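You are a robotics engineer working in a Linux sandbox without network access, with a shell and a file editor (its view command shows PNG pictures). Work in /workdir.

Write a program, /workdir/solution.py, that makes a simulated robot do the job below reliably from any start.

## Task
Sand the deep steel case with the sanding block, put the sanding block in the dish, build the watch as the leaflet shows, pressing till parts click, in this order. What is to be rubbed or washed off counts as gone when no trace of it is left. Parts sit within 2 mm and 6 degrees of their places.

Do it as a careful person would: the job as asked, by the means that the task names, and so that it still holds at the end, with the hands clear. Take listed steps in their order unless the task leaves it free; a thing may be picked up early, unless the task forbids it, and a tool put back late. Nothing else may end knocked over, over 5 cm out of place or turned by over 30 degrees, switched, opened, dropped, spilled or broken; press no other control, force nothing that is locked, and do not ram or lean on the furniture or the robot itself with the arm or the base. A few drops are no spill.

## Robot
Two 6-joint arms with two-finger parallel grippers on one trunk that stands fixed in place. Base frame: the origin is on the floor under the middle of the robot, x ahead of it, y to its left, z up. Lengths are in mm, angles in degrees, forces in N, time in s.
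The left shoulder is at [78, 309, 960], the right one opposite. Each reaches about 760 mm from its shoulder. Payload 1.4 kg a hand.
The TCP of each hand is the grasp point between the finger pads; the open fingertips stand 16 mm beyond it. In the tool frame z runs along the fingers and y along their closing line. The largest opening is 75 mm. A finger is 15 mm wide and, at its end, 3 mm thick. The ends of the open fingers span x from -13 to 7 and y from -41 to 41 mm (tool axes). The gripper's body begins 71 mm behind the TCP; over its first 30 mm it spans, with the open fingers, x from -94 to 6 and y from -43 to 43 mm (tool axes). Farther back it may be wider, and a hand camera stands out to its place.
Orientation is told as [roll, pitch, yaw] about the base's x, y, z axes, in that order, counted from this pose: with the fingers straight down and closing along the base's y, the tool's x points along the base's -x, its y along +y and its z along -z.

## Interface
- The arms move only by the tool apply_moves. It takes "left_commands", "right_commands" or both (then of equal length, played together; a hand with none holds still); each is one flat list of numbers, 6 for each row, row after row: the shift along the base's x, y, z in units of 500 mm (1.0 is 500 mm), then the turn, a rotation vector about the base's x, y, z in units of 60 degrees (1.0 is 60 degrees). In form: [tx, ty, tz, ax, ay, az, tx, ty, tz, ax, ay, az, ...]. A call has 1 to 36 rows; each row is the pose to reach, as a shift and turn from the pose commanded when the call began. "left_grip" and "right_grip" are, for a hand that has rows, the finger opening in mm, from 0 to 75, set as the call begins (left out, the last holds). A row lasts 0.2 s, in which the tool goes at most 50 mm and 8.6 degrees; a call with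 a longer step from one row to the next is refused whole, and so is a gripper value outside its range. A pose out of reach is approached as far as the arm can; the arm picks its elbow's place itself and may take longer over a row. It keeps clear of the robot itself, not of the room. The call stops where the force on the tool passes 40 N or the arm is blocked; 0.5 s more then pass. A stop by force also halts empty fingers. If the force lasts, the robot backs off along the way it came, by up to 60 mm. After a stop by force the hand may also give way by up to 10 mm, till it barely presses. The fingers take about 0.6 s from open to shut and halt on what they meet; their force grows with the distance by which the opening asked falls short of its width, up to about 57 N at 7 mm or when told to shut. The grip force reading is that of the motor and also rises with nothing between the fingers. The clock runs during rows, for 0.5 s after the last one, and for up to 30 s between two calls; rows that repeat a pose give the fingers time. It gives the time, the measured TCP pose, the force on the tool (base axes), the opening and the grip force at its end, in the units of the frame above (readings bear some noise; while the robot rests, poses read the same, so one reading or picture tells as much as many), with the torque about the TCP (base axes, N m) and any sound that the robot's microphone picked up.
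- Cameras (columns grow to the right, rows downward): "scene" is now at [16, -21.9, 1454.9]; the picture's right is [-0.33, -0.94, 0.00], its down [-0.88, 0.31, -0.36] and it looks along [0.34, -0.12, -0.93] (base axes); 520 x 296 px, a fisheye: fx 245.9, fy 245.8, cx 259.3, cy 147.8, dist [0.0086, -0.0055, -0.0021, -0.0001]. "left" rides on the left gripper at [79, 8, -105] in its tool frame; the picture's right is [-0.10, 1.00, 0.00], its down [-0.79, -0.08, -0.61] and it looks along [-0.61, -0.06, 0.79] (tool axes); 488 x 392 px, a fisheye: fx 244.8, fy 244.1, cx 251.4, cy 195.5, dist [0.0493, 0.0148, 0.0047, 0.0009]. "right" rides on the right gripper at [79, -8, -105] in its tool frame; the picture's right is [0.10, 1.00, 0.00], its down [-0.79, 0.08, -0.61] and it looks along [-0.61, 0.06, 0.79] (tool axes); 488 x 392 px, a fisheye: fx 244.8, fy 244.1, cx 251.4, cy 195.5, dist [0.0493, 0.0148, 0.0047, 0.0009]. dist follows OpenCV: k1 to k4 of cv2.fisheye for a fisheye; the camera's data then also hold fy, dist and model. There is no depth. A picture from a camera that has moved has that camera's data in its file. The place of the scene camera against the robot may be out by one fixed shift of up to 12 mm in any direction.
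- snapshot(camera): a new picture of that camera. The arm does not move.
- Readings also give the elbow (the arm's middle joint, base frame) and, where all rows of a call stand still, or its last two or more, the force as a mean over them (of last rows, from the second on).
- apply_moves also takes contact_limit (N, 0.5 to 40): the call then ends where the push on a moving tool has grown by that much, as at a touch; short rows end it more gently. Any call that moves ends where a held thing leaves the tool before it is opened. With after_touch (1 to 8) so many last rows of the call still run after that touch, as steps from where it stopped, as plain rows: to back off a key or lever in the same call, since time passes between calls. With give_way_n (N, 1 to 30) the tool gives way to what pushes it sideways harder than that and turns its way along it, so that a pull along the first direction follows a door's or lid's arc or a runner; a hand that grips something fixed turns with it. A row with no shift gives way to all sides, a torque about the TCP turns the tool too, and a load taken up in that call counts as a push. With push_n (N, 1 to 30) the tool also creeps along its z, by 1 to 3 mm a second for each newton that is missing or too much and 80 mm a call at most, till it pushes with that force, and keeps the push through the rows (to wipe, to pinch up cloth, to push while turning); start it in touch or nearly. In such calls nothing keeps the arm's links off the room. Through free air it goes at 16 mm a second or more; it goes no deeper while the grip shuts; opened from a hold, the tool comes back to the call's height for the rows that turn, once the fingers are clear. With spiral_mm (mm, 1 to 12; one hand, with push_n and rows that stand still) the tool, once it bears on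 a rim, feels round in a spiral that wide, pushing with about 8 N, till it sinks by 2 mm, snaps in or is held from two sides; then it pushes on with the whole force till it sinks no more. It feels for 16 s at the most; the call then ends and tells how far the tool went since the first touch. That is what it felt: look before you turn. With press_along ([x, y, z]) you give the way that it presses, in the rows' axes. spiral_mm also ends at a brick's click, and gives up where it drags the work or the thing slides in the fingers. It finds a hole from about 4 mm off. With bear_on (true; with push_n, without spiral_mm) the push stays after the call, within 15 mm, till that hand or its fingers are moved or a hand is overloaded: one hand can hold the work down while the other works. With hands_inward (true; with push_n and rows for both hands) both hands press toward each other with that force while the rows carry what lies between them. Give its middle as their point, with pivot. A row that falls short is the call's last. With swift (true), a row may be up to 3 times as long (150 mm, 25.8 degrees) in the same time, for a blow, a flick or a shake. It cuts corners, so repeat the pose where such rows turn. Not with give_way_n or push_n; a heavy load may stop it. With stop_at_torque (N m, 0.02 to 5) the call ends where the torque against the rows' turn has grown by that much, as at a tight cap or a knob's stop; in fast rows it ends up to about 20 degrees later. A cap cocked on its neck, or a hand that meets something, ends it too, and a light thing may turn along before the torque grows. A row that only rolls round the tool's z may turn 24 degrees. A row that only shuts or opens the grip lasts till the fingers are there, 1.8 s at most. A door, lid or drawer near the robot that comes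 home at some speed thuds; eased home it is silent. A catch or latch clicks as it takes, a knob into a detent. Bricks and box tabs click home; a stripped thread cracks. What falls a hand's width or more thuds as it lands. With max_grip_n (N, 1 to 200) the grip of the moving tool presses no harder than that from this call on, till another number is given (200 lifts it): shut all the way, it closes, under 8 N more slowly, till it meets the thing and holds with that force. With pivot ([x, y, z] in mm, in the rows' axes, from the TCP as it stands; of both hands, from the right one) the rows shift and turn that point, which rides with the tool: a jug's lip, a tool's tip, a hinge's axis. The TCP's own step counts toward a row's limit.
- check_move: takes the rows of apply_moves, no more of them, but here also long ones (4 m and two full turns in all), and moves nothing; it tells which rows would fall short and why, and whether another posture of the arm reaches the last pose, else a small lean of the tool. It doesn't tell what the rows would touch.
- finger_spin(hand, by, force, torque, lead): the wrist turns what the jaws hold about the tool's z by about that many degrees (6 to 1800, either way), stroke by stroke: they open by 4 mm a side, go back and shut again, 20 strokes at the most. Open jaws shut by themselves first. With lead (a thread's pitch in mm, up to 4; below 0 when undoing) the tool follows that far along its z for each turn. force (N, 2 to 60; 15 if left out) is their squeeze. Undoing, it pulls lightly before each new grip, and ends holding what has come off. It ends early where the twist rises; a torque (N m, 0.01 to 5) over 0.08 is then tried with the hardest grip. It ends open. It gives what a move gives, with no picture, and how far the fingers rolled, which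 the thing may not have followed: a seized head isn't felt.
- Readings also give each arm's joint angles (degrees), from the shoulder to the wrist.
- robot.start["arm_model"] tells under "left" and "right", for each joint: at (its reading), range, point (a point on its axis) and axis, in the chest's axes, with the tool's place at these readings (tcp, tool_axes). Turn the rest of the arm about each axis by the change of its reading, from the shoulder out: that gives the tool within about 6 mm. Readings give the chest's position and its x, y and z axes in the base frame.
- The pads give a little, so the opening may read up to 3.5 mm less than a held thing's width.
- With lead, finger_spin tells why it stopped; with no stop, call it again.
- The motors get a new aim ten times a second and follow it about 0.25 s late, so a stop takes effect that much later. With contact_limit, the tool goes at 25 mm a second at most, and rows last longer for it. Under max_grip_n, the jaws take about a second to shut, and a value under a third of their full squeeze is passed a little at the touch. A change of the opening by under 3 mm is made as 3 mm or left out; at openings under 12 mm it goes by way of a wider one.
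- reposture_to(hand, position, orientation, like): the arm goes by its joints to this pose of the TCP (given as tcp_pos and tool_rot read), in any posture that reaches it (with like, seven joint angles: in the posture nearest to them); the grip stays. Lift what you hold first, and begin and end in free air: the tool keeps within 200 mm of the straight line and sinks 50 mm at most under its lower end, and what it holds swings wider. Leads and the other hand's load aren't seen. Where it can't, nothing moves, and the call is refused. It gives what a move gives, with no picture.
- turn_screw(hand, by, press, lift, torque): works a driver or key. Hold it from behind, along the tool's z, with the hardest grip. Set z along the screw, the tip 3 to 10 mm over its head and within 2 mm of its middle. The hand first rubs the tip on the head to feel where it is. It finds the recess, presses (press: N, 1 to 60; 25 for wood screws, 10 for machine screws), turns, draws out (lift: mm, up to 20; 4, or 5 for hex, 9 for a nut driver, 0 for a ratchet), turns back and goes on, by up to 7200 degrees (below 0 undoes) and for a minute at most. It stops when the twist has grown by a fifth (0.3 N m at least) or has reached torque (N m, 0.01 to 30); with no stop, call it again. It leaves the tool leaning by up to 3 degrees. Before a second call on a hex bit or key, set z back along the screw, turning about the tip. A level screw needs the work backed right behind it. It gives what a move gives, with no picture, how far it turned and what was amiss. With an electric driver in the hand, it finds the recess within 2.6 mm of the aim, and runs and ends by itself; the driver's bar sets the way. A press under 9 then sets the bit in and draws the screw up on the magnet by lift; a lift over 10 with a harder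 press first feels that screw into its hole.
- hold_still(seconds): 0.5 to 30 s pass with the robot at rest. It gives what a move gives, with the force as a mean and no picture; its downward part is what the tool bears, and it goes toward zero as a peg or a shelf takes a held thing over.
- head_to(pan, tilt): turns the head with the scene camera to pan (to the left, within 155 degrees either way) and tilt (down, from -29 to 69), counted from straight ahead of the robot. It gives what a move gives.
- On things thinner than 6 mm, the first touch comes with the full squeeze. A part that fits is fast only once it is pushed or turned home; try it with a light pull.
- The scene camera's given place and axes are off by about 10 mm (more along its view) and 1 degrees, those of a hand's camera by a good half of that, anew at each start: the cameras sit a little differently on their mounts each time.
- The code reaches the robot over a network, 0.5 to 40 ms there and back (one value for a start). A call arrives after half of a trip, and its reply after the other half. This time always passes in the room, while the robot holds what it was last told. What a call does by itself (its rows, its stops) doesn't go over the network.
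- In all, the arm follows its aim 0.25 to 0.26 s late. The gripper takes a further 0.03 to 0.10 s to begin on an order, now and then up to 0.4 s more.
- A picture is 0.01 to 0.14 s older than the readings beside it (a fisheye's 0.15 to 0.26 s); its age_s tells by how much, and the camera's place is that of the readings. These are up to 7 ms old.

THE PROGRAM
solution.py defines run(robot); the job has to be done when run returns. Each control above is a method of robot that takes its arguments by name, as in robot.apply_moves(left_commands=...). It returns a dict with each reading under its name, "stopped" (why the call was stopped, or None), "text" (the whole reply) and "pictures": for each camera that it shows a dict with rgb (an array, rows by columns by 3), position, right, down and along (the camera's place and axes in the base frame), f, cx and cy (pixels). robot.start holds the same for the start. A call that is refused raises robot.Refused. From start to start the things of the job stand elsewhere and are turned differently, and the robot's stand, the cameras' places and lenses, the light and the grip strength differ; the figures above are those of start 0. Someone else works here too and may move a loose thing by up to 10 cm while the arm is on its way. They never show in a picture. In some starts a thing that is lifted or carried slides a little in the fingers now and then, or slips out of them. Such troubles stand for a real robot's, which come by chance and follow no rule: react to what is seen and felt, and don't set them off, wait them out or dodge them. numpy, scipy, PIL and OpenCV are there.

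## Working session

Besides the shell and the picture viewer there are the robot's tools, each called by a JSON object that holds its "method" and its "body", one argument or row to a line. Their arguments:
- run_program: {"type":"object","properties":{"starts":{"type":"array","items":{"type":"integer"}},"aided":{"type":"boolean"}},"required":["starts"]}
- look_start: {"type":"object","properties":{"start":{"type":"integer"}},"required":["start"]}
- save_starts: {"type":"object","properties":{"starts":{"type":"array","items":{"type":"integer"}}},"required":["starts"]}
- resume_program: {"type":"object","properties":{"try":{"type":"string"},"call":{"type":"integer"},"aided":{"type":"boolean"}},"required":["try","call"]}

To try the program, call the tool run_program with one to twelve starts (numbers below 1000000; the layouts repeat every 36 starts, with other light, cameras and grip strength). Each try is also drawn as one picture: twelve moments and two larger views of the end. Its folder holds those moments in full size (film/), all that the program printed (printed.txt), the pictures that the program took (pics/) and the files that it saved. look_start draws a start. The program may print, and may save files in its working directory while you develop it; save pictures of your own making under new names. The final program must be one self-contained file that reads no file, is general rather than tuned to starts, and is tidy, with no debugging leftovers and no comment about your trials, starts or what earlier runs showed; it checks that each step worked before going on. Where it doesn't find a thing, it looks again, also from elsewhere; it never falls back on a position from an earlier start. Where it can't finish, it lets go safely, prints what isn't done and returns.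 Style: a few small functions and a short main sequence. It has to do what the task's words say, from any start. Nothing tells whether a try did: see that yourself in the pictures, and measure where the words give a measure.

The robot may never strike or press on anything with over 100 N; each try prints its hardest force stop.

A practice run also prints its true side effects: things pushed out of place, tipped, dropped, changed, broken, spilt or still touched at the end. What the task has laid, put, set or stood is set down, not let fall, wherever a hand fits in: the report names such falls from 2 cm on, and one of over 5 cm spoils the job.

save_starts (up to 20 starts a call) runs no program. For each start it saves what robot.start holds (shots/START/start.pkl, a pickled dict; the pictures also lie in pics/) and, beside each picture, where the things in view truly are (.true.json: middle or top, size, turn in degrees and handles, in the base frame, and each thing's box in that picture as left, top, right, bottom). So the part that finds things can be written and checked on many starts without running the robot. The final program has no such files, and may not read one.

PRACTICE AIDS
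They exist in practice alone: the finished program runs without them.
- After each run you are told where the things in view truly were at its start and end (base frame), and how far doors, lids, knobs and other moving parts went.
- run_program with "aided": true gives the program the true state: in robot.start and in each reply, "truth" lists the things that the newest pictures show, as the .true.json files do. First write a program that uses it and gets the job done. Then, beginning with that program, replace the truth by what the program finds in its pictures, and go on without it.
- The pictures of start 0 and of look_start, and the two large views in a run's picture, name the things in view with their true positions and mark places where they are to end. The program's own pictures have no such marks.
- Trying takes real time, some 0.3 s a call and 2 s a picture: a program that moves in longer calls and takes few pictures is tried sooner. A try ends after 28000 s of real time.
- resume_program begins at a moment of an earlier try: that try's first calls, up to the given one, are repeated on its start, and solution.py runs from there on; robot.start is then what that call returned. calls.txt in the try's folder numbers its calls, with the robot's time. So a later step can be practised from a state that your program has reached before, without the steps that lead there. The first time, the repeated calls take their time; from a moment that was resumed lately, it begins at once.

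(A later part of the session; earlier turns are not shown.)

{"method": "run_program", "body": {
  "starts": [324,325,326,327,328,329,330,331,332,333,334,335],
  "aided": false
}}

```text
start 324: the program ran to its end; ended at 2231 s after 1702 calls; force stops 0; side effects: none; picture: runs/061_start324/film.png
truly, at the start (base frame, mm): sanding block middle [484.0, -87.0, 751.0], turned 72.0 degrees; deep steel case middle [572.0, -100.0, 768.0], turned -90.0 degrees; dish top [580.0, -325.0, 744.0], turned -90.0 degrees; movement ring middle [536.0, 114.0, 759.0], turned -104.0 degrees; dial movement middle [519.0, 45.0, 760.0], turned -174.0 degrees; domed watch glass middle [481.0, 127.0, 759.0], turned -104.0 degrees; fluted bezel middle [465.0, 59.0, 760.0], turned -104.0 degrees; buckle strap middle [493.0, -167.0, 742.0], turned -165.0 degrees; tail strap middle [463.0, -286.0, 759.0], turned -111.0 degrees; watch parts board middle [500.0, 86.0, 749.0], turned -104.0 degrees; strap rest middle [442.0, -279.0, 748.0], turned -111.0 degrees; dish middle [580.0, -325.0, 747.0], turned -90.0 degrees
truly, at the end (base frame, mm): sanding block middle [582.0, -324.0, 755.0], turned -58.0 degrees; deep steel case middle [572.0, -100.0, 768.0], turned -89.0 degrees; dish top [580.0, -325.0, 744.0], turned -90.0 degrees; movement ring middle [570.0, -100.0, 767.0], turned -134.0 degrees; dial movement middle [570.0, -101.0, 768.0], turned -92.0 degrees; domed watch glass middle [570.0, -100.0, 774.0], turned -104.0 degrees; fluted bezel middle [570.0, -100.0, 775.0], turned -103.0 degrees; buckle strap middle [568.0, -34.0, 765.0], turned -87.0 degrees; tail strap middle [463.0, -286.0, 759.0], turned -111.0 degrees; strap rest middle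 [442.0, -279.0, 748.0], turned -111.0 degrees; red tin middle [490.0, -545.0, 752.0], turned -80.0 degrees; parcel box left front ear middle [469.0, -642.0, 741.0], turned to -0.0 degrees (shut 90.0, open 0.0); dish middle [580.0, -325.0, 747.0], turned -90.0 degrees; strap carton middle [610.0, -550.0, 749.0], turned -6.0 degrees; parcel box left side middle [562.0, -642.0, 741.0], turned to 0.0 degrees (shut 90.0, open 0.0); parcel box inner wall middle [422.0, -770.0, 741.0], turned to 0.0 degrees (shut 90.0, open 0.0)
truly, parts that move: parcel box left front ear turns from 90 (shut) to 0 (open) degrees: -0 at the start, -0 to -0 on the way, -0 at the end; parcel box left side turns from 90 (shut) to 0 (open) degrees: 0 at the start, 0 to 0 on the way, 0 at the end; parcel box inner wall turns from 90 (shut) to 0 (open) degrees: 0 at the start, 0 to 0 on the way, 0 at the end; parcel box left back ear turns from 90 (shut) to 0 (open) degrees: 0 at the start, 0 to 0 on the way, 0 at the end; parcel box left lid wing turns from 90 (shut) to 0 (open) degrees: 0 at the start, 0 to 0 on the way, 0 at the end; parcel box front wall turns from 90 (shut) to 0 (open) degrees: -0 at the start, -0 to -0 on the way, -0 at the end
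the glass did not click
no arm gets there
no arm gets there
no arm gets there
no arm gets there
no arm gets there
no arm gets there
no arm gets there
no arm gets there
no arm gets there
no arm gets there
no arm gets there
no arm gets there
12 tries have failed; not done: fitting the buckle strap, fitting the tail strap, making sure that the block is still in the dish, squaring the watch in its holder

start 325: the program ran to its end; ended at 2248 s after 1722 calls; force stops 0; side effects: none; picture: runs/061_start325/film.png
truly, at the start (base frame, mm): sanding block middle [537.0, 124.0, 751.0], turned 71.0 degrees; deep steel case middle [422.0, -100.0, 768.0], turned -90.0 degrees; dish top [430.0, -325.0, 744.0], turned -90.0 degrees; movement ring middle [319.0, 76.0, 759.0], turned -81.0 degrees; dial movement middle [330.0, 7.0, 760.0], turned -151.0 degrees; domed watch glass middle [264.0, 67.0, 759.0], turned -81.0 degrees; fluted bezel middle [274.0, -2.0, 760.0], turned -81.0 degrees; buckle strap middle [259.0, -229.0, 759.0], turned -101.0 degrees; tail strap middle [314.0, -246.0, 759.0], turned -89.0 degrees; strap rest middle [292.0, -247.0, 748.0], turned -89.0 degrees; watch parts board middle [297.0, 37.0, 749.0], turned -81.0 degrees; dish middle [430.0, -325.0, 747.0], turned -90.0 degrees; watch leaflet middle [659.0, -138.0, 873.0], turned -86.0 degrees
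truly, at the end (base frame, mm): sanding block middle [431.0, -327.0, 755.0], turned -89.0 degrees; deep steel case middle [422.0, -101.0, 768.0], turned -91.0 degrees; dish top [430.0, -325.0, 744.0], turned -90.0 degrees; dial movement middle [420.0, -101.0, 768.0], turned -93.0 degrees; domed watch glass middle [420.0, -101.0, 774.0], turned 158.0 degrees; fluted bezel middle [420.0, -101.0, 775.0], turned 176.0 degrees; buckle strap middle [421.0, -35.0, 764.0], turned -91.0 degrees; tail strap middle [419.0, -182.0, 764.0], turned -91.0 degrees; red tin middle [340.0, -545.0, 752.0], turned -80.0 degrees; strap rest middle [292.0, -247.0, 748.0], turned -89.0 degrees; dish middle [430.0, -325.0, 747.0], turned -90.0 degrees; parcel box left front ear middle [318.0, -642.0, 741.0], turned to -0.0 degrees (shut 90.0, open 0.0); strap carton middle [460.0, -550.0, 749.0], turned -6.0 degrees; parcel box left side middle [411.0, -642.0, 741.0], turned to 0.0 degrees (shut 90.0, open 0.0); parcel box left back ear middle [501.0, -642.0, 741.0], turned to 0.0 degrees (shut 90.0, open 0.0); parcel box inner wall middle [271.0, -770.0, 741.0], turned to 0.0 degrees (shut 90.0, open 0.0)
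truly, parts that move: parcel box left front ear turns from 90 (shut) to 0 (open) degrees: -0 at the start, -0 to -0 on the way, -0 at the end; parcel box left side turns from 90 (shut) to 0 (open) degrees: 0 at the start, 0 to 0 on the way, 0 at the end; parcel box left back ear turns from 90 (shut) to 0 (open) degrees: 0 at the start, 0 to 0 on the way, 0 at the end; parcel box inner wall turns from 90 (shut) to 0 (open) degrees: 0 at the start, 0 to 0 on the way, 0 at the end
the left arm lost its way on the rim
the bezel did not click

start 326: the program ran to its end; ended at 2361 s after 1693 calls; force stops 0; side effects: none; picture: runs/061_start326/film.png
truly, at the start (base frame, mm): sanding block middle [527.0, 132.0, 751.0], turned -154.0 degrees; deep steel case middle [522.0, 0.0, 768.0], turned -90.0 degrees; dish top [530.0, -225.0, 744.0], turned -90.0 degrees; movement ring middle [427.0, 187.0, 759.0], turned -83.0 degrees; dial movement middle [435.0, 118.0, 760.0], turned -153.0 degrees; domed watch glass middle [371.0, 181.0, 759.0], turned -83.0 degrees; fluted bezel middle [379.0, 111.0, 760.0], turned -83.0 degrees; buckle strap middle [348.0, -33.0, 742.0], turned 80.0 degrees; tail strap middle [428.0, -255.0, 759.0], turned -87.0 degrees; watch parts board middle [403.0, 149.0, 749.0], turned -83.0 degrees; strap rest middle [406.0, -257.0, 748.0], turned -87.0 degrees; dish middle [530.0, -225.0, 747.0], turned -90.0 degrees; red tin middle [440.0, -445.0, 752.0], turned -80.0 degrees; watch leaflet middle [710.0, -68.0, 873.0], turned -95.0 degrees
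truly, at the end (base frame, mm): sanding block middle [530.0, -228.0, 755.0], turned -90.0 degrees; deep steel case middle [522.0, 0.0, 768.0], turned -90.0 degrees; dish top [530.0, -225.0, 744.0], turned -90.0 degrees; dial movement middle [520.0, -1.0, 768.0], turned -90.0 degrees; domed watch glass middle [520.0, 0.0, 774.0], turned 157.0 degrees; fluted bezel middle [520.0, 0.0, 775.0], turned -19.0 degrees; buckle strap middle [520.0, 66.0, 764.0], turned -91.0 degrees; tail strap middle [520.0, -81.0, 764.0], turned -90.0 degrees; red tin middle [440.0, -445.0, 752.0], turned -80.0 degrees; strap rest middle [406.0, -257.0, 748.0], turned -87.0 degrees; parcel box left front ear middle [418.0, -542.0, 741.0], turned to -0.0 degrees (shut 90.0, open 0.0); parcel box left side middle [511.0, -542.0, 741.0], turned to 0.0 degrees (shut 90.0, open 0.0); parcel box inner wall middle [371.0, -670.0, 741.0], turned to 0.0 degrees (shut 90.0, open 0.0); strap carton middle [560.0, -450.0, 749.0], turned -6.0 degrees; parcel box wall top middle [396.0, -670.0, 741.0], turned to -0.0 degrees (shut 90.0, open 0.0); parcel box front wall middle [421.0, -670.0, 741.0], turned to -0.0 degrees (shut 90.0, open 0.0)
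truly, parts that move: parcel box left front ear turns from 90 (shut) to 0 (open) degrees: -0 at the start, -0 to -0 on the way, -0 at the end; parcel box left side turns from 90 (shut) to 0 (open) degrees: 0 at the start, 0 to 0 on the way, 0 at the end; parcel box inner wall turns from 90 (shut) to 0 (open) degrees: 0 at the start, 0 to 0 on the way, 0 at the end; parcel box wall top turns from 90 (shut) to 0 (open) degrees: -0 at the start, -0 to -0 on the way, -0 at the end; parcel box front wall turns from 90 (shut) to 0 (open) degrees: -0 at the start, -0 to -0 on the way, -0 at the end; parcel box left back ear turns from 90 (shut) to 0 (open) degrees: 0 at the start, 0 to 0 on the way, 0 at the end

start 327: the program ran to its end; ended at 3948 s after 2230 calls; force stops 0; side effects: none; picture: runs/061_start327/film.png
truly, at the start (base frame, mm): sanding block middle [475.0, 43.0, 751.0], turned 116.0 degrees; deep steel case middle [572.0, 50.0, 768.0], turned -90.0 degrees; dish top [567.0, -165.0, 744.0], turned 16.0 degrees; movement ring middle [564.0, 275.0, 759.0], turned -88.0 degrees; dial movement middle [567.0, 205.0, 760.0], turned -158.0 degrees; domed watch glass middle [508.0, 273.0, 759.0], turned -88.0 degrees; fluted bezel middle [511.0, 203.0, 760.0], turned -88.0 degrees; buckle strap middle [451.0, -238.0, 747.0], turned -69.0 degrees; tail strap middle [457.0, -152.0, 759.0], turned -77.0 degrees; strap rest middle [436.0, -158.0, 748.0], turned -77.0 degrees; watch parts board middle [538.0, 239.0, 749.0], turned -88.0 degrees; dish middle [567.0, -165.0, 747.0], turned 16.0 degrees; red tin middle [490.0, -395.0, 752.0], turned -80.0 degrees
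truly, at the end (base frame, mm): sanding block middle [567.0, -166.0, 755.0], turned -74.0 degrees; deep steel case middle [573.0, 50.0, 768.0], turned -94.0 degrees; dish top [567.0, -165.0, 744.0], turned 16.0 degrees; dial movement middle [571.0, 50.0, 768.0], turned -95.0 degrees; domed watch glass middle [476.0, 175.0, 749.0], turned -27.0 degrees; fluted bezel middle [511.0, 203.0, 760.0], turned -88.0 degrees; buckle strap middle [451.0, -238.0, 747.0], turned -69.0 degrees; tail strap middle [457.0, -152.0, 759.0], turned -77.0 degrees; parcel box left front ear middle [468.0, -492.0, 741.0], turned to -0.0 degrees (shut 90.0, open 0.0); red tin middle [490.0, -395.0, 752.0], turned -80.0 degrees; parcel box inner wall middle [421.0, -620.0, 741.0], turned to 0.0 degrees (shut 90.0, open 0.0); parcel box wall top middle [446.0, -620.0, 741.0], turned to -0.0 degrees (shut 90.0, open 0.0); parcel box front wall middle [471.0, -620.0, 741.0], turned to -0.0 degrees (shut 90.0, open 0.0); strap rest middle [436.0, -158.0, 748.0], turned -77.0 degrees; parcel box left side middle [561.0, -492.0, 741.0], turned to 0.0 degrees (shut 90.0, open 0.0); watch parts board middle [538.0, 239.0, 749.0], turned -88.0 degrees
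truly, parts that move: parcel box left front ear turns from 90 (shut) to 0 (open) degrees: -0 at the start, -0 to -0 on the way, -0 at the end; parcel box inner wall turns from 90 (shut) to 0 (open) degrees: 0 at the start, 0 to 0 on the way, 0 at the end; parcel box wall top turns from 90 (shut) to 0 (open) degrees: -0 at the start, -0 to -0 on the way, -0 at the end; parcel box front wall turns from 90 (shut) to 0 (open) degrees: -0 at the start, -0 to -0 on the way, -0 at the end; parcel box left side turns from 90 (shut) to 0 (open) degrees: 0 at the start, 0 to 0 on the way, 0 at the end; parcel box left back ear turns from 90 (shut) to 0 (open) degrees: 0 at the start, 0 to 0 on the way, 0 at the end; parcel box left lid wing turns from 90 (shut) to 0 (open) degrees: 0 at the start, 0 to 0 on the way, 0 at the end
the glass did not click
the glass did not click
the glass is not to be seen
the glass is not to be seen
the glass is not to be seen
the glass is not to be seen
the glass is not to be seen
the glass is not to be seen
the glass is not to be seen
the glass is not to be seen
the glass is not to be seen
the glass is not to be seen
12 tries have failed; not done: fitting the glass, fitting the bezel, fitting the buckle strap, fitting the tail strap, making sure that the block is still in the dish, squaring the watch in its holder

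start 328: the program ran to its end; ended at 2312 s after 1748 calls; force stops 0; side effects: none; picture: runs/061_start328/film.png
truly, at the start (base frame, mm): sanding block middle [355.0, -197.0, 751.0], turned -165.0 degrees; deep steel case middle [522.0, -100.0, 768.0], turned -90.0 degrees; dish top [530.0, -325.0, 744.0], turned -90.0 degrees; movement ring middle [444.0, 130.0, 759.0], turned -93.0 degrees; dial movement middle [440.0, 61.0, 760.0], turned -163.0 degrees; domed watch glass middle [388.0, 133.0, 759.0], turned -93.0 degrees; fluted bezel middle [384.0, 63.0, 760.0], turned -93.0 degrees; buckle strap middle [355.0, -288.0, 753.0], turned 7.0 degrees; tail strap middle [428.0, -305.0, 759.0], turned -90.0 degrees; strap rest middle [406.0, -306.0, 748.0], turned -90.0 degrees; dish middle [530.0, -325.0, 747.0], turned -90.0 degrees; red tin middle [440.0, -545.0, 752.0], turned -80.0 degrees; watch parts board middle [414.0, 97.0, 749.0], turned -93.0 degrees; watch leaflet middle [701.0, -178.0, 873.0], turned -89.0 degrees; strap carton middle [560.0, -550.0, 749.0], turned -6.0 degrees; parcel box left front ear middle [418.0, -642.0, 741.0], turned to -0.0 degrees (shut 90.0, open 0.0)
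truly, at the end (base frame, mm): sanding block middle [530.0, -323.0, 755.0], turned 121.0 degrees; deep steel case middle [522.0, -100.0, 768.0], turned -91.0 degrees; dish top [530.0, -325.0, 744.0], turned -90.0 degrees; movement ring middle [520.0, -100.0, 767.0], turned 144.0 degrees; dial movement middle [520.0, -100.0, 768.0], turned -91.0 degrees; domed watch glass middle [520.0, -100.0, 774.0], turned 146.0 degrees; fluted bezel middle [520.0, -100.0, 775.0], turned -94.0 degrees; buckle strap middle [517.0, -33.0, 764.0], turned -86.0 degrees; tail strap middle [520.0, -181.0, 764.0], turned -89.0 degrees; strap rest middle [406.0, -305.0, 748.0], turned -90.0 degrees; red tin middle [440.0, -545.0, 752.0], turned -80.0 degrees; parcel box left front ear middle [418.0, -642.0, 741.0], turned to -0.0 degrees (shut 90.0, open 0.0); dish middle [530.0, -325.0, 747.0], turned -90.0 degrees; strap carton middle [560.0, -550.0, 749.0], turned -6.0 degrees; parcel box left side middle [511.0, -642.0, 741.0], turned to 0.0 degrees (shut 90.0, open 0.0); watch parts board middle [414.0, 97.0, 749.0], turned -93.0 degrees
truly, parts that move: parcel box left front ear turns from 90 (shut) to 0 (open) degrees: -0 at the start, -0 to -0 on the way, -0 at the end; parcel box left side turns from 90 (shut) to 0 (open) degrees: 0 at the start, 0 to 0 on the way, 0 at the end; parcel box left back ear turns from 90 (shut) to 0 (open) degrees: 0 at the start, 0 to 0 on the way, 0 at the end

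start 329: the program ran to its end; ended at 2150 s after 1554 calls; force stops 0; side effects: none; picture: runs/061_start329/film.png
truly, at the start (base frame, mm): sanding block middle [347.0, -32.0, 751.0], turned -97.0 degrees; deep steel case middle [422.0, -50.0, 768.0], turned -90.0 degrees; dish top [420.0, -249.0, 744.0], turned 4.0 degrees; movement ring middle [406.0, 166.0, 759.0], turned -76.0 degrees; dial movement middle [423.0, 98.0, 760.0], turned -146.0 degrees; domed watch glass middle [352.0, 153.0, 759.0], turned -76.0 degrees; fluted bezel middle [369.0, 85.0, 760.0], turned -76.0 degrees; buckle strap middle [247.0, -89.0, 742.0], turned 179.0 degrees; tail strap middle [312.0, -166.0, 759.0], turned -94.0 degrees; strap rest middle [290.0, -166.0, 748.0], turned -94.0 degrees; watch parts board middle [387.0, 126.0, 749.0], turned -76.0 degrees; dish middle [420.0, -249.0, 747.0], turned 4.0 degrees; watch leaflet middle [643.0, -120.0, 873.0], turned -80.0 degrees; red tin middle [340.0, -495.0, 752.0], turned -80.0 degrees
truly, at the end (base frame, mm): sanding block middle [421.0, -247.0, 755.0], turned 94.0 degrees; deep steel case middle [422.0, -50.0, 768.0], turned -90.0 degrees; dish top [420.0, -249.0, 744.0], turned 4.0 degrees; dial movement middle [420.0, -50.0, 768.0], turned -90.0 degrees; domed watch glass middle [419.0, -50.0, 774.0], turned -76.0 degrees; fluted bezel middle [419.0, -50.0, 775.0], turned -46.0 degrees; buckle strap middle [419.0, 16.0, 764.0], turned -90.0 degrees; tail strap middle [420.0, -131.0, 764.0], turned -90.0 degrees; red tin middle [340.0, -495.0, 752.0], turned -80.0 degrees; parcel box left front ear middle [319.0, -592.0, 741.0], turned to -0.0 degrees (shut 90.0, open 0.0); strap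 carton middle [460.0, -500.0, 749.0], turned -6.0 degrees; dish middle [420.0, -249.0, 747.0], turned 4.0 degrees; parcel box left side middle [412.0, -592.0, 741.0], turned to 0.0 degrees (shut 90.0, open 0.0); strap rest middle [290.0, -166.0, 748.0], turned -94.0 degrees; parcel box left back ear middle [502.0, -592.0, 741.0], turned to 0.0 degrees (shut 90.0, open 0.0); parcel box inner wall middle [272.0, -720.0, 741.0], turned to 0.0 degrees (shut 90.0, open 0.0)
truly, parts that move: parcel box left front ear turns from 90 (shut) to 0 (open) degrees: -0 at the start, -0 to -0 on the way, -0 at the end; parcel box left side turns from 90 (shut) to 0 (open) degrees: 0 at the start, 0 to 0 on the way, 0 at the end; parcel box left back ear turns from 90 (shut) to 0 (open) degrees: 0 at the start, 0 to 0 on the way, 0 at the end; parcel box inner wall turns from 90 (shut) to 0 (open) degrees: 0 at the start, 0 to 0 on the way, 0 at the end

start 330: the program ran to its end; ended at 2362 s after 1764 calls; force stops 3, the hardest at 40 N; side effects: none; picture: runs/061_start330/film.png
truly, at the start (base frame, mm): sanding block middle [354.0, 69.0, 751.0], turned 73.0 degrees; deep steel case middle [422.0, 100.0, 768.0], turned -90.0 degrees; dish top [430.0, -125.0, 744.0], turned -90.0 degrees; movement ring middle [400.0, 319.0, 759.0], turned -122.0 degrees; dial movement middle [363.0, 260.0, 760.0], turned 168.0 degrees; domed watch glass middle [353.0, 349.0, 759.0], turned -122.0 degrees; fluted bezel middle [316.0, 289.0, 760.0], turned -122.0 degrees; buckle strap middle [237.0, -81.0, 748.0], turned 96.0 degrees; tail strap middle [322.0, -91.0, 759.0], turned -122.0 degrees; watch parts board middle [358.0, 304.0, 749.0], turned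 -122.0 degrees; strap rest middle [303.0, -81.0, 748.0], turned -122.0 degrees; dish middle [430.0, -125.0, 747.0], turned -90.0 degrees; watch leaflet middle [629.0, 94.0, 873.0], turned -80.0 degrees; red tin middle [340.0, -345.0, 752.0], turned -80.0 degrees; strap carton middle [460.0, -350.0, 749.0], turned -6.0 degrees
truly, at the end (base frame, mm): sanding block middle [431.0, -124.0, 755.0], turned 121.0 degrees; deep steel case middle [422.0, 100.0, 768.0], turned -91.0 degrees; dish top [430.0, -125.0, 744.0], turned -90.0 degrees; dial movement middle [420.0, 100.0, 768.0], turned -91.0 degrees; domed watch glass middle [420.0, 100.0, 774.0], turned 118.0 degrees; fluted bezel middle [420.0, 100.0, 775.0], turned -115.0 degrees; buckle strap middle [422.0, 167.0, 764.0], turned -92.0 degrees; tail strap middle [418.0, 19.0, 764.0], turned -92.0 degrees; parcel box left front ear middle [319.0, -442.0, 741.0], turned to -0.0 degrees (shut 90.0, open 0.0); red tin middle [340.0, -345.0, 752.0], turned -80.0 degrees; watch parts board middle [358.0, 304.0, 749.0], turned -122.0 degrees; parcel box inner wall middle [271.0, -570.0, 741.0], turned to 0.0 degrees (shut 90.0, open 0.0); parcel box left side middle [411.0, -442.0, 741.0], turned to 0.0 degrees (shut 90.0, open 0.0); parcel box wall top middle [296.0, -570.0, 741.0], turned to -0.0 degrees (shut 90.0, open 0.0); parcel box front wall middle [321.0, -570.0, 741.0], turned to -0.0 degrees (shut 90.0, open 0.0); strap carton middle [460.0, -350.0, 749.0], turned -6.0 degrees
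truly, parts that move: parcel box left front ear turns from 90 (shut) to 0 (open) degrees: -0 at the start, -0 to -0 on the way, -0 at the end; parcel box left side turns from 90 (shut) to 0 (open) degrees: 0 at the start, 0 to 0 on the way, 0 at the end; parcel box wall top turns from 90 (shut) to 0 (open) degrees: -0 at the start, -0 to -0 on the way, -0 at the end; parcel box front wall turns from 90 (shut) to 0 (open) degrees: -0 at the start, -0 to -0 on the way, -0 at the end; parcel box inner wall turns from 90 (shut) to 0 (open) degrees: 0 at the start, 0 to 0 on the way, 0 at the end; parcel box left back ear turns from 90 (shut) to 0 (open) degrees: 0 at the start, 0 to 0 on the way, 0 at the end
the left arm lost its way on the rim
the left arm lost its way on the rim
the left arm lost its way on the rim
the bezel slipped out

start 331: the program ran to its end; ended at 2167 s after 1610 calls; force stops 0; side effects: none; picture: runs/061_start331/film.png
truly, at the start (base frame, mm): sanding block middle [433.0, -191.0, 751.0], turned -21.0 degrees; deep steel case middle [522.0, -100.0, 768.0], turned -90.0 degrees; dish top [530.0, -325.0, 744.0], turned -90.0 degrees; movement ring middle [413.0, 41.0, 759.0], turned -90.0 degrees; dial movement middle [413.0, -29.0, 760.0], turned -160.0 degrees; domed watch glass middle [357.0, 41.0, 759.0], turned -90.0 degrees; fluted bezel middle [357.0, -29.0, 760.0], turned -90.0 degrees; buckle strap middle [339.0, -326.0, 742.0], turned -86.0 degrees; tail strap middle [440.0, -309.0, 759.0], turned -81.0 degrees; watch parts board middle [385.0, 6.0, 749.0], turned -90.0 degrees; strap rest middle [418.0, -313.0, 748.0], turned -81.0 degrees; dish middle [530.0, -325.0, 747.0], turned -90.0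 degrees; red tin middle [440.0, -545.0, 752.0], turned -80.0 degrees; watch leaflet middle [710.0, -113.0, 873.0], turned -91.0 degrees
truly, at the end (base frame, mm): sanding block middle [531.0, -321.0, 755.0], turned -90.0 degrees; deep steel case middle [522.0, -100.0, 768.0], turned -91.0 degrees; dish top [530.0, -325.0, 744.0], turned -90.0 degrees; movement ring middle [520.0, -100.0, 767.0], turned -92.0 degrees; dial movement middle [520.0, -100.0, 768.0], turned -95.0 degrees; domed watch glass middle [520.0, -100.0, 774.0], turned 148.0 degrees; fluted bezel middle [520.0, -100.0, 775.0], turned 119.0 degrees; buckle strap middle [521.0, -33.0, 764.0], turned -91.0 degrees; tail strap middle [519.0, -181.0, 764.0], turned -90.0 degrees; strap rest middle [418.0, -313.0, 748.0], turned -81.0 degrees; red tin middle [440.0, -545.0, 752.0], turned -80.0 degrees; dish middle [530.0, -325.0, 747.0], turned -90.0 degrees; parcel box left front ear middle [418.0, -642.0, 741.0], turned to -0.0 degrees (shut 90.0, open 0.0); strap carton middle [560.0, -550.0, 749.0], turned -6.0 degrees; parcel box left side middle [511.0, -642.0, 741.0], turned to 0.0 degrees (shut 90.0, open 0.0); parcel box inner wall middle [371.0, -770.0, 741.0], turned to 0.0 degrees (shut 90.0, open 0.0)
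truly, parts that move: parcel box left front ear turns from 90 (shut) to 0 (open) degrees: -0 at the start, -0 to -0 on the way, -0 at the end; parcel box left side turns from 90 (shut) to 0 (open) degrees: 0 at the start, 0 to 0 on the way, 0 at the end; parcel box inner wall turns from 90 (shut) to 0 (open) degrees: 0 at the start, 0 to 0 on the way, 0 at the end; parcel box left back ear turns from 90 (shut) to 0 (open) degrees: 0 at the start, 0 to 0 on the way, 0 at the end; parcel box front wall turns from 90 (shut) to 0 (open) degrees: -0 at the start, -0 to -0 on the way, -0 at the end

start 332: the program ran to its end; ended at 2296 s after 1656 calls; force stops 0; side effects: none; picture: runs/061_start332/film.png
truly, at the start (base frame, mm): sanding block middle [316.0, -62.0, 751.0], turned -97.0 degrees; deep steel case middle [472.0, -50.0, 768.0], turned -90.0 degrees; dish top [465.0, -259.0, 744.0], turned 71.0 degrees; movement ring middle [410.0, 213.0, 759.0], turned -88.0 degrees; dial movement middle [413.0, 143.0, 760.0], turned -158.0 degrees; domed watch glass middle [354.0, 211.0, 759.0], turned -88.0 degrees; fluted bezel middle [357.0, 141.0, 760.0], turned -88.0 degrees; buckle strap middle [383.0, -67.0, 742.0], turned -80.0 degrees; tail strap middle [355.0, -251.0, 759.0], turned -83.0 degrees; watch parts board middle [383.0, 177.0, 749.0], turned -88.0 degrees; strap rest middle [334.0, -255.0, 748.0], turned -83.0 degrees; dish middle [465.0, -259.0, 747.0], turned 71.0 degrees; red tin middle [390.0, -495.0, 752.0], turned -80.0 degrees; watch leaflet middle [704.0, -110.0, 873.0], turned -88.0 degrees
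truly, at the end (base frame, mm): sanding block middle [467.0, -261.0, 755.0], turned -78.0 degrees; deep steel case middle [472.0, -51.0, 768.0], turned -89.0 degrees; dish top [465.0, -259.0, 744.0], turned 71.0 degrees; dial movement middle [470.0, -51.0, 768.0], turned -87.0 degrees; domed watch glass middle [470.0, -51.0, 774.0], turned -177.0 degrees; fluted bezel middle [470.0, -51.0, 775.0], turned -88.0 degrees; buckle strap middle [468.0, 16.0, 764.0], turned -88.0 degrees; tail strap middle [472.0, -132.0, 764.0], turned -88.0 degrees; red tin middle [390.0, -495.0, 752.0], turned -80.0 degrees; strap rest middle [334.0, -255.0, 748.0], turned -83.0 degrees; parcel box left front ear middle [369.0, -592.0, 741.0], turned to -0.0 degrees (shut 90.0, open 0.0); dish middle [465.0, -259.0, 747.0], turned 71.0 degrees; strap carton middle [510.0, -500.0, 749.0], turned -6.0 degrees; parcel box left side middle [462.0, -592.0, 741.0], turned to 0.0 degrees (shut 90.0, open 0.0); watch parts board middle [383.0, 177.0, 749.0], turned -88.0 degrees; parcel box inner wall middle [322.0, -720.0, 741.0], turned to 0.0 degrees (shut 90.0, open 0.0)
truly, parts that move: parcel box left front ear turns from 90 (shut) to 0 (open) degrees: -0 at the start, -0 to -0 on the way, -0 at the end; parcel box left side turns from 90 (shut) to 0 (open) degrees: 0 at the start, 0 to 0 on the way, 0 at the end; parcel box front wall turns from 90 (shut) to 0 (open) degrees: -0 at the start, -0 to -0 on the way, -0 at the end; parcel box left back ear turns from 90 (shut) to 0 (open) degrees: 0 at the start, 0 to 0 on the way, 0 at the end; parcel box inner wall turns from 90 (shut) to 0 (open) degrees: 0 at the start, 0 to 0 on the way, 0 at the end

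start 333: the program ran to its end; ended at 2645 s after 1846 calls; force stops 0; side effects: none; picture: runs/061_start333/film.png
truly, at the start (base frame, mm): sanding block middle [366.0, 153.0, 751.0], turned -59.0 degrees; deep steel case middle [472.0, 50.0, 768.0], turned -90.0 degrees; dish top [480.0, -175.0, 744.0], turned -90.0 degrees; movement ring middle [398.0, 317.0, 759.0], turned -75.0 degrees; dial movement middle [416.0, 250.0, 760.0], turned -145.0 degrees; domed watch glass middle [344.0, 303.0, 759.0], turned -75.0 degrees; fluted bezel middle [363.0, 235.0, 760.0], turned -75.0 degrees; buckle strap middle [427.0, -199.0, 742.0], turned 97.0 degrees; tail strap middle [362.0, -67.0, 759.0], turned -111.0 degrees; watch parts board middle [380.0, 276.0, 749.0], turned -75.0 degrees; strap rest middle [341.0, -60.0, 748.0], turned -111.0 degrees; dish middle [480.0, -175.0, 747.0], turned -90.0 degrees; red tin middle [390.0, -395.0, 752.0], turned -80.0 degrees; watch leaflet middle [663.0, -36.0, 873.0], turned -94.0 degrees
truly, at the end (base frame, mm): sanding block middle [487.0, -170.0, 755.0], turned 125.0 degrees; deep steel case middle [472.0, 51.0, 768.0], turned -91.0 degrees; dish top [487.0, -170.0, 744.0], turned -85.0 degrees; dial movement middle [470.0, 51.0, 768.0], turned -90.0 degrees; domed watch glass middle [470.0, 51.0, 774.0], turned 135.0 degrees; fluted bezel middle [470.0, 51.0, 775.0], turned 134.0 degrees; buckle strap middle [471.0, 118.0, 764.0], turned -91.0 degrees; tail strap middle [469.0, -30.0, 764.0], turned -91.0 degrees; red tin middle [390.0, -395.0, 752.0], turned -80.0 degrees; parcel box left front ear middle [369.0, -492.0, 741.0], turned to -0.0 degrees (shut 90.0, open 0.0); watch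 parts board middle [380.0, 276.0, 749.0], turned -75.0 degrees; parcel box inner wall middle [322.0, -620.0, 741.0], turned to 0.0 degrees (shut 90.0, open 0.0); parcel box left side middle [461.0, -492.0, 741.0], turned to 0.0 degrees (shut 90.0, open 0.0); parcel box wall top middle [346.0, -620.0, 741.0], turned to -0.0 degrees (shut 90.0, open 0.0); parcel box front wall middle [371.0, -620.0, 741.0], turned to -0.0 degrees (shut 90.0, open 0.0); strap carton middle [510.0, -400.0, 749.0], turned -6.0 degrees
truly, parts that move: parcel box left front ear turns from 90 (shut) to 0 (open) degrees: -0 at the start, -0 to -0 on the way, -0 at the end; parcel box left side turns from 90 (shut) to 0 (open) degrees: 0 at the start, 0 to 0 on the way, 0 at the end; parcel box inner wall turns from 90 (shut) to 0 (open) degrees: 0 at the start, 0 to 0 on the way, 0 at the end; parcel box wall top turns from 90 (shut) to 0 (open) degrees: -0 at the start, -0 to -0 on the way, -0 at the end; parcel box front wall turns from 90 (shut) to 0 (open) degrees: -0 at the start, -0 to -0 on the way, -0 at the end; parcel box left back ear turns from 90 (shut) to 0 (open) degrees: 0 at the start, 0 to 0 on the way, 0 at the end; parcel box left lid wing turns from 90 (shut) to 0 (open) degrees: 0 at the start, 0 to 0 on the way, 0 at the end
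the fingers missed the movement ring
the fingers missed the buckle strap

start 334: the program ran to its end; ended at 2360 s after 1677 calls; force stops 0; side effects: none; picture: runs/061_start334/film.png
truly, at the start (base frame, mm): sanding block middle [356.0, -46.0, 751.0], turned -24.0 degrees; deep steel case middle [472.0, -50.0, 768.0], turned -90.0 degrees; dish top [480.0, -275.0, 744.0], turned -90.0 degrees; movement ring middle [391.0, 200.0, 759.0], turned -58.0 degrees; dial movement middle [428.0, 140.0, 760.0], turned -128.0 degrees; domed watch glass middle [343.0, 170.0, 759.0], turned -58.0 degrees; fluted bezel middle [380.0, 111.0, 760.0], turned -58.0 degrees; buckle strap middle [330.0, -105.0, 750.0], turned 5.0 degrees; tail strap middle [391.0, -152.0, 759.0], turned -82.0 degrees; strap rest middle [369.0, -156.0, 748.0], turned -82.0 degrees; watch parts board middle [386.0, 155.0, 749.0], turned -58.0 degrees; dish middle [480.0, -275.0, 747.0], turned -90.0 degrees; watch leaflet middle [718.0, -167.0, 873.0], turned -95.0 degrees; red tin middle [390.0, -495.0, 752.0], turned -80.0 degrees
truly, at the end (base frame, mm): sanding block middle [480.0, -278.0, 755.0], turned 90.0 degrees; deep steel case middle [472.0, -49.0, 768.0], turned -88.0 degrees; dish top [480.0, -275.0, 744.0], turned -90.0 degrees; dial movement middle [470.0, -49.0, 768.0], turned -87.0 degrees; domed watch glass middle [470.0, -49.0, 774.0], turned -56.0 degrees; fluted bezel middle [470.0, -49.0, 775.0], turned -56.0 degrees; buckle strap middle [468.0, 17.0, 764.0], turned -88.0 degrees; tail strap middle [473.0, -130.0, 764.0], turned -88.0 degrees; red tin middle [390.0, -495.0, 752.0], turned -80.0 degrees; parcel box left front ear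 middle [369.0, -592.0, 741.0], turned to -0.0 degrees (shut 90.0, open 0.0); strap carton middle [510.0, -500.0, 749.0], turned -6.0 degrees; dish middle [480.0, -275.0, 747.0], turned -90.0 degrees; parcel box left side middle [462.0, -592.0, 741.0], turned to 0.0 degrees (shut 90.0, open 0.0); strap rest middle [369.0, -156.0, 748.0], turned -82.0 degrees; watch parts board middle [385.0, 155.0, 749.0], turned -58.0 degrees; parcel box inner wall middle [322.0, -720.0, 741.0], turned to 0.0 degrees (shut 90.0, open 0.0)
truly, parts that move: parcel box left front ear turns from 90 (shut) to 0 (open) degrees: -0 at the start, -0 to -0 on the way, -0 at the end; parcel box left side turns from 90 (shut) to 0 (open) degrees: 0 at the start, 0 to 0 on the way, 0 at the end; parcel box left back ear turns from 90 (shut) to 0 (open) degrees: 0 at the start, 0 to 0 on the way, 0 at the end; parcel box front wall turns from 90 (shut) to 0 (open) degrees: -0 at the start, -0 to -0 on the way, -0 at the end; parcel box left lid wing turns from 90 (shut) to 0 (open) degrees: 0 at the start, 0 to 0 on the way, 0 at the end; parcel box inner wall turns from 90 (shut) to 0 (open) degrees: 0 at the start, 0 to 0 on the way, 0 at the end

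start 335: the program ran to its end; ended at 2597 s after 1772 calls; force stops 0; side effects: none; picture: runs/061_start335/film.png
truly, at the start (base frame, mm): sanding block middle [579.0, -115.0, 751.0], turned 168.0 degrees; deep steel case middle [522.0, -50.0, 768.0], turned -90.0 degrees; dish top [530.0, -275.0, 744.0], turned -90.0 degrees; movement ring middle [548.0, 212.0, 759.0], turned -89.0 degrees; dial movement middle [550.0, 142.0, 760.0], turned -159.0 degrees; domed watch glass middle [492.0, 211.0, 759.0], turned -89.0 degrees; fluted bezel middle [494.0, 141.0, 760.0], turned -89.0 degrees; buckle strap middle [368.0, -204.0, 759.0], turned -69.0 degrees; tail strap middle [404.0, -238.0, 759.0], turned -102.0 degrees; strap rest middle [382.0, -234.0, 748.0], turned -102.0 degrees; dish middle [530.0, -275.0, 747.0], turned -90.0 degrees; watch parts board middle [521.0, 176.0, 749.0], turned -89.0 degrees; red tin middle [440.0, -495.0, 752.0], turned -80.0 degrees
truly, at the end (base frame, mm): sanding block middle [531.0, -279.0, 755.0], turned -90.0 degrees; deep steel case middle [523.0, -50.0, 768.0], turned -91.0 degrees; dish top [530.0, -275.0, 744.0], turned -90.0 degrees; dial movement middle [520.0, -50.0, 768.0], turned -91.0 degrees; domed watch glass middle [521.0, -50.0, 774.0], turned -30.0 degrees; fluted bezel middle [521.0, -50.0, 775.0], turned 179.0 degrees; buckle strap middle [521.0, 16.0, 764.0], turned -90.0 degrees; tail strap middle [520.0, -131.0, 764.0], turned -90.0 degrees; red tin middle [440.0, -495.0, 752.0], turned -80.0 degrees; strap rest middle [383.0, -234.0, 748.0], turned -102.0 degrees; parcel box left front ear middle [419.0, -592.0, 741.0], turned to -0.0 degrees (shut 90.0, open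 0.0); dish middle [530.0, -275.0, 747.0], turned -90.0 degrees; parcel box left side middle [512.0, -592.0, 741.0], turned to 0.0 degrees (shut 90.0, open 0.0); strap carton middle [560.0, -500.0, 749.0], turned -6.0 degrees; parcel box inner wall middle [372.0, -720.0, 741.0], turned to 0.0 degrees (shut 90.0, open 0.0); parcel box wall top middle [396.0, -720.0, 741.0], turned to -0.0 degrees (shut 90.0, open 0.0)
truly, parts that move: parcel box left front ear turns from 90 (shut) to 0 (open) degrees: -0 at the start, -0 to -0 on the way, -0 at the end; parcel box left side turns from 90 (shut) to 0 (open) degrees: 0 at the start, 0 to 0 on the way, 0 at the end; parcel box inner wall turns from 90 (shut) to 0 (open) degrees: 0 at the start, 0 to 0 on the way, 0 at the end; parcel box left back ear turns from 90 (shut) to 0 (open) degrees: 0 at the start, 0 to 0 on the way, 0 at the end; parcel box wall top turns from 90 (shut) to 0 (open) degrees: -0 at the start, -0 to -0 on the way, -0 at the end; parcel box front wall turns from 90 (shut) to 0 (open) degrees: -0 at the start, -0 to -0 on the way, -0 at the end; parcel box left lid wing turns from 90 (shut) to 0 (open) degrees: 0 at the start, 0 to 0 on the way, 0 at the end
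```

```bash
cd /workdir
ls runs/061_start324 runs/061_start324/film; ls runs/061_start324/pics | wc -l; ls runs/061_start324/pics | tail -12; tail -30 runs/061_start324/calls.txt | cut -c1-200
```

```text
runs/061_start324:
calls.txt
film
film.png
pics
printed.txt
solution.py

runs/061_start324/film:
00_0s.png
01_65s.png
02_152s.png
03_235s.png
04_361s.png
05_550s.png
06_759s.png
07_984s.png
08_1210s.png
09_1492s.png
10_1838s.png
11_2231s.png
326
921_right.json
921_right.png
928_right.json
928_right.png
934_right.json
934_right.png
984_right.json
984_right.png
990_right.json
990_right.png
996_right.json
996_right.png
1673 2195.0 s snapshot
1674 2196.3 s reposture_to
1675 2197.4 s apply_moves
1676 2198.2 s reposture_to
1677 2199.3 s hold_still
1678 2199.3 s snapshot
1679 2200.6 s reposture_to
1680 2201.7 s apply_moves
1681 2202.5 s reposture_to
1682 2203.6 s hold_still
1683 2203.6 s snapshot
1684 2204.9 s reposture_to
1685 2206.0 s apply_moves
1686 2206.8 s reposture_to
1687 2207.8 s hold_still
1688 2207.9 s snapshot
1689 2209.2 s reposture_to
1690 2210.3 s apply_moves
1691 2211.1 s reposture_to
1692 2212.2 s hold_still
1693 2212.2 s snapshot
1694 2213.5 s reposture_to
1695 2214.6 s apply_moves
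1696 2215.3 s reposture_to
1697 2216.4 s hold_still
1698 2216.5 s snapshot
1699 2217.6 s reposture_to
1700 2225.3 s apply_moves
1701 2229.9 s apply_moves
1702 2230.6 s reposture_to
```

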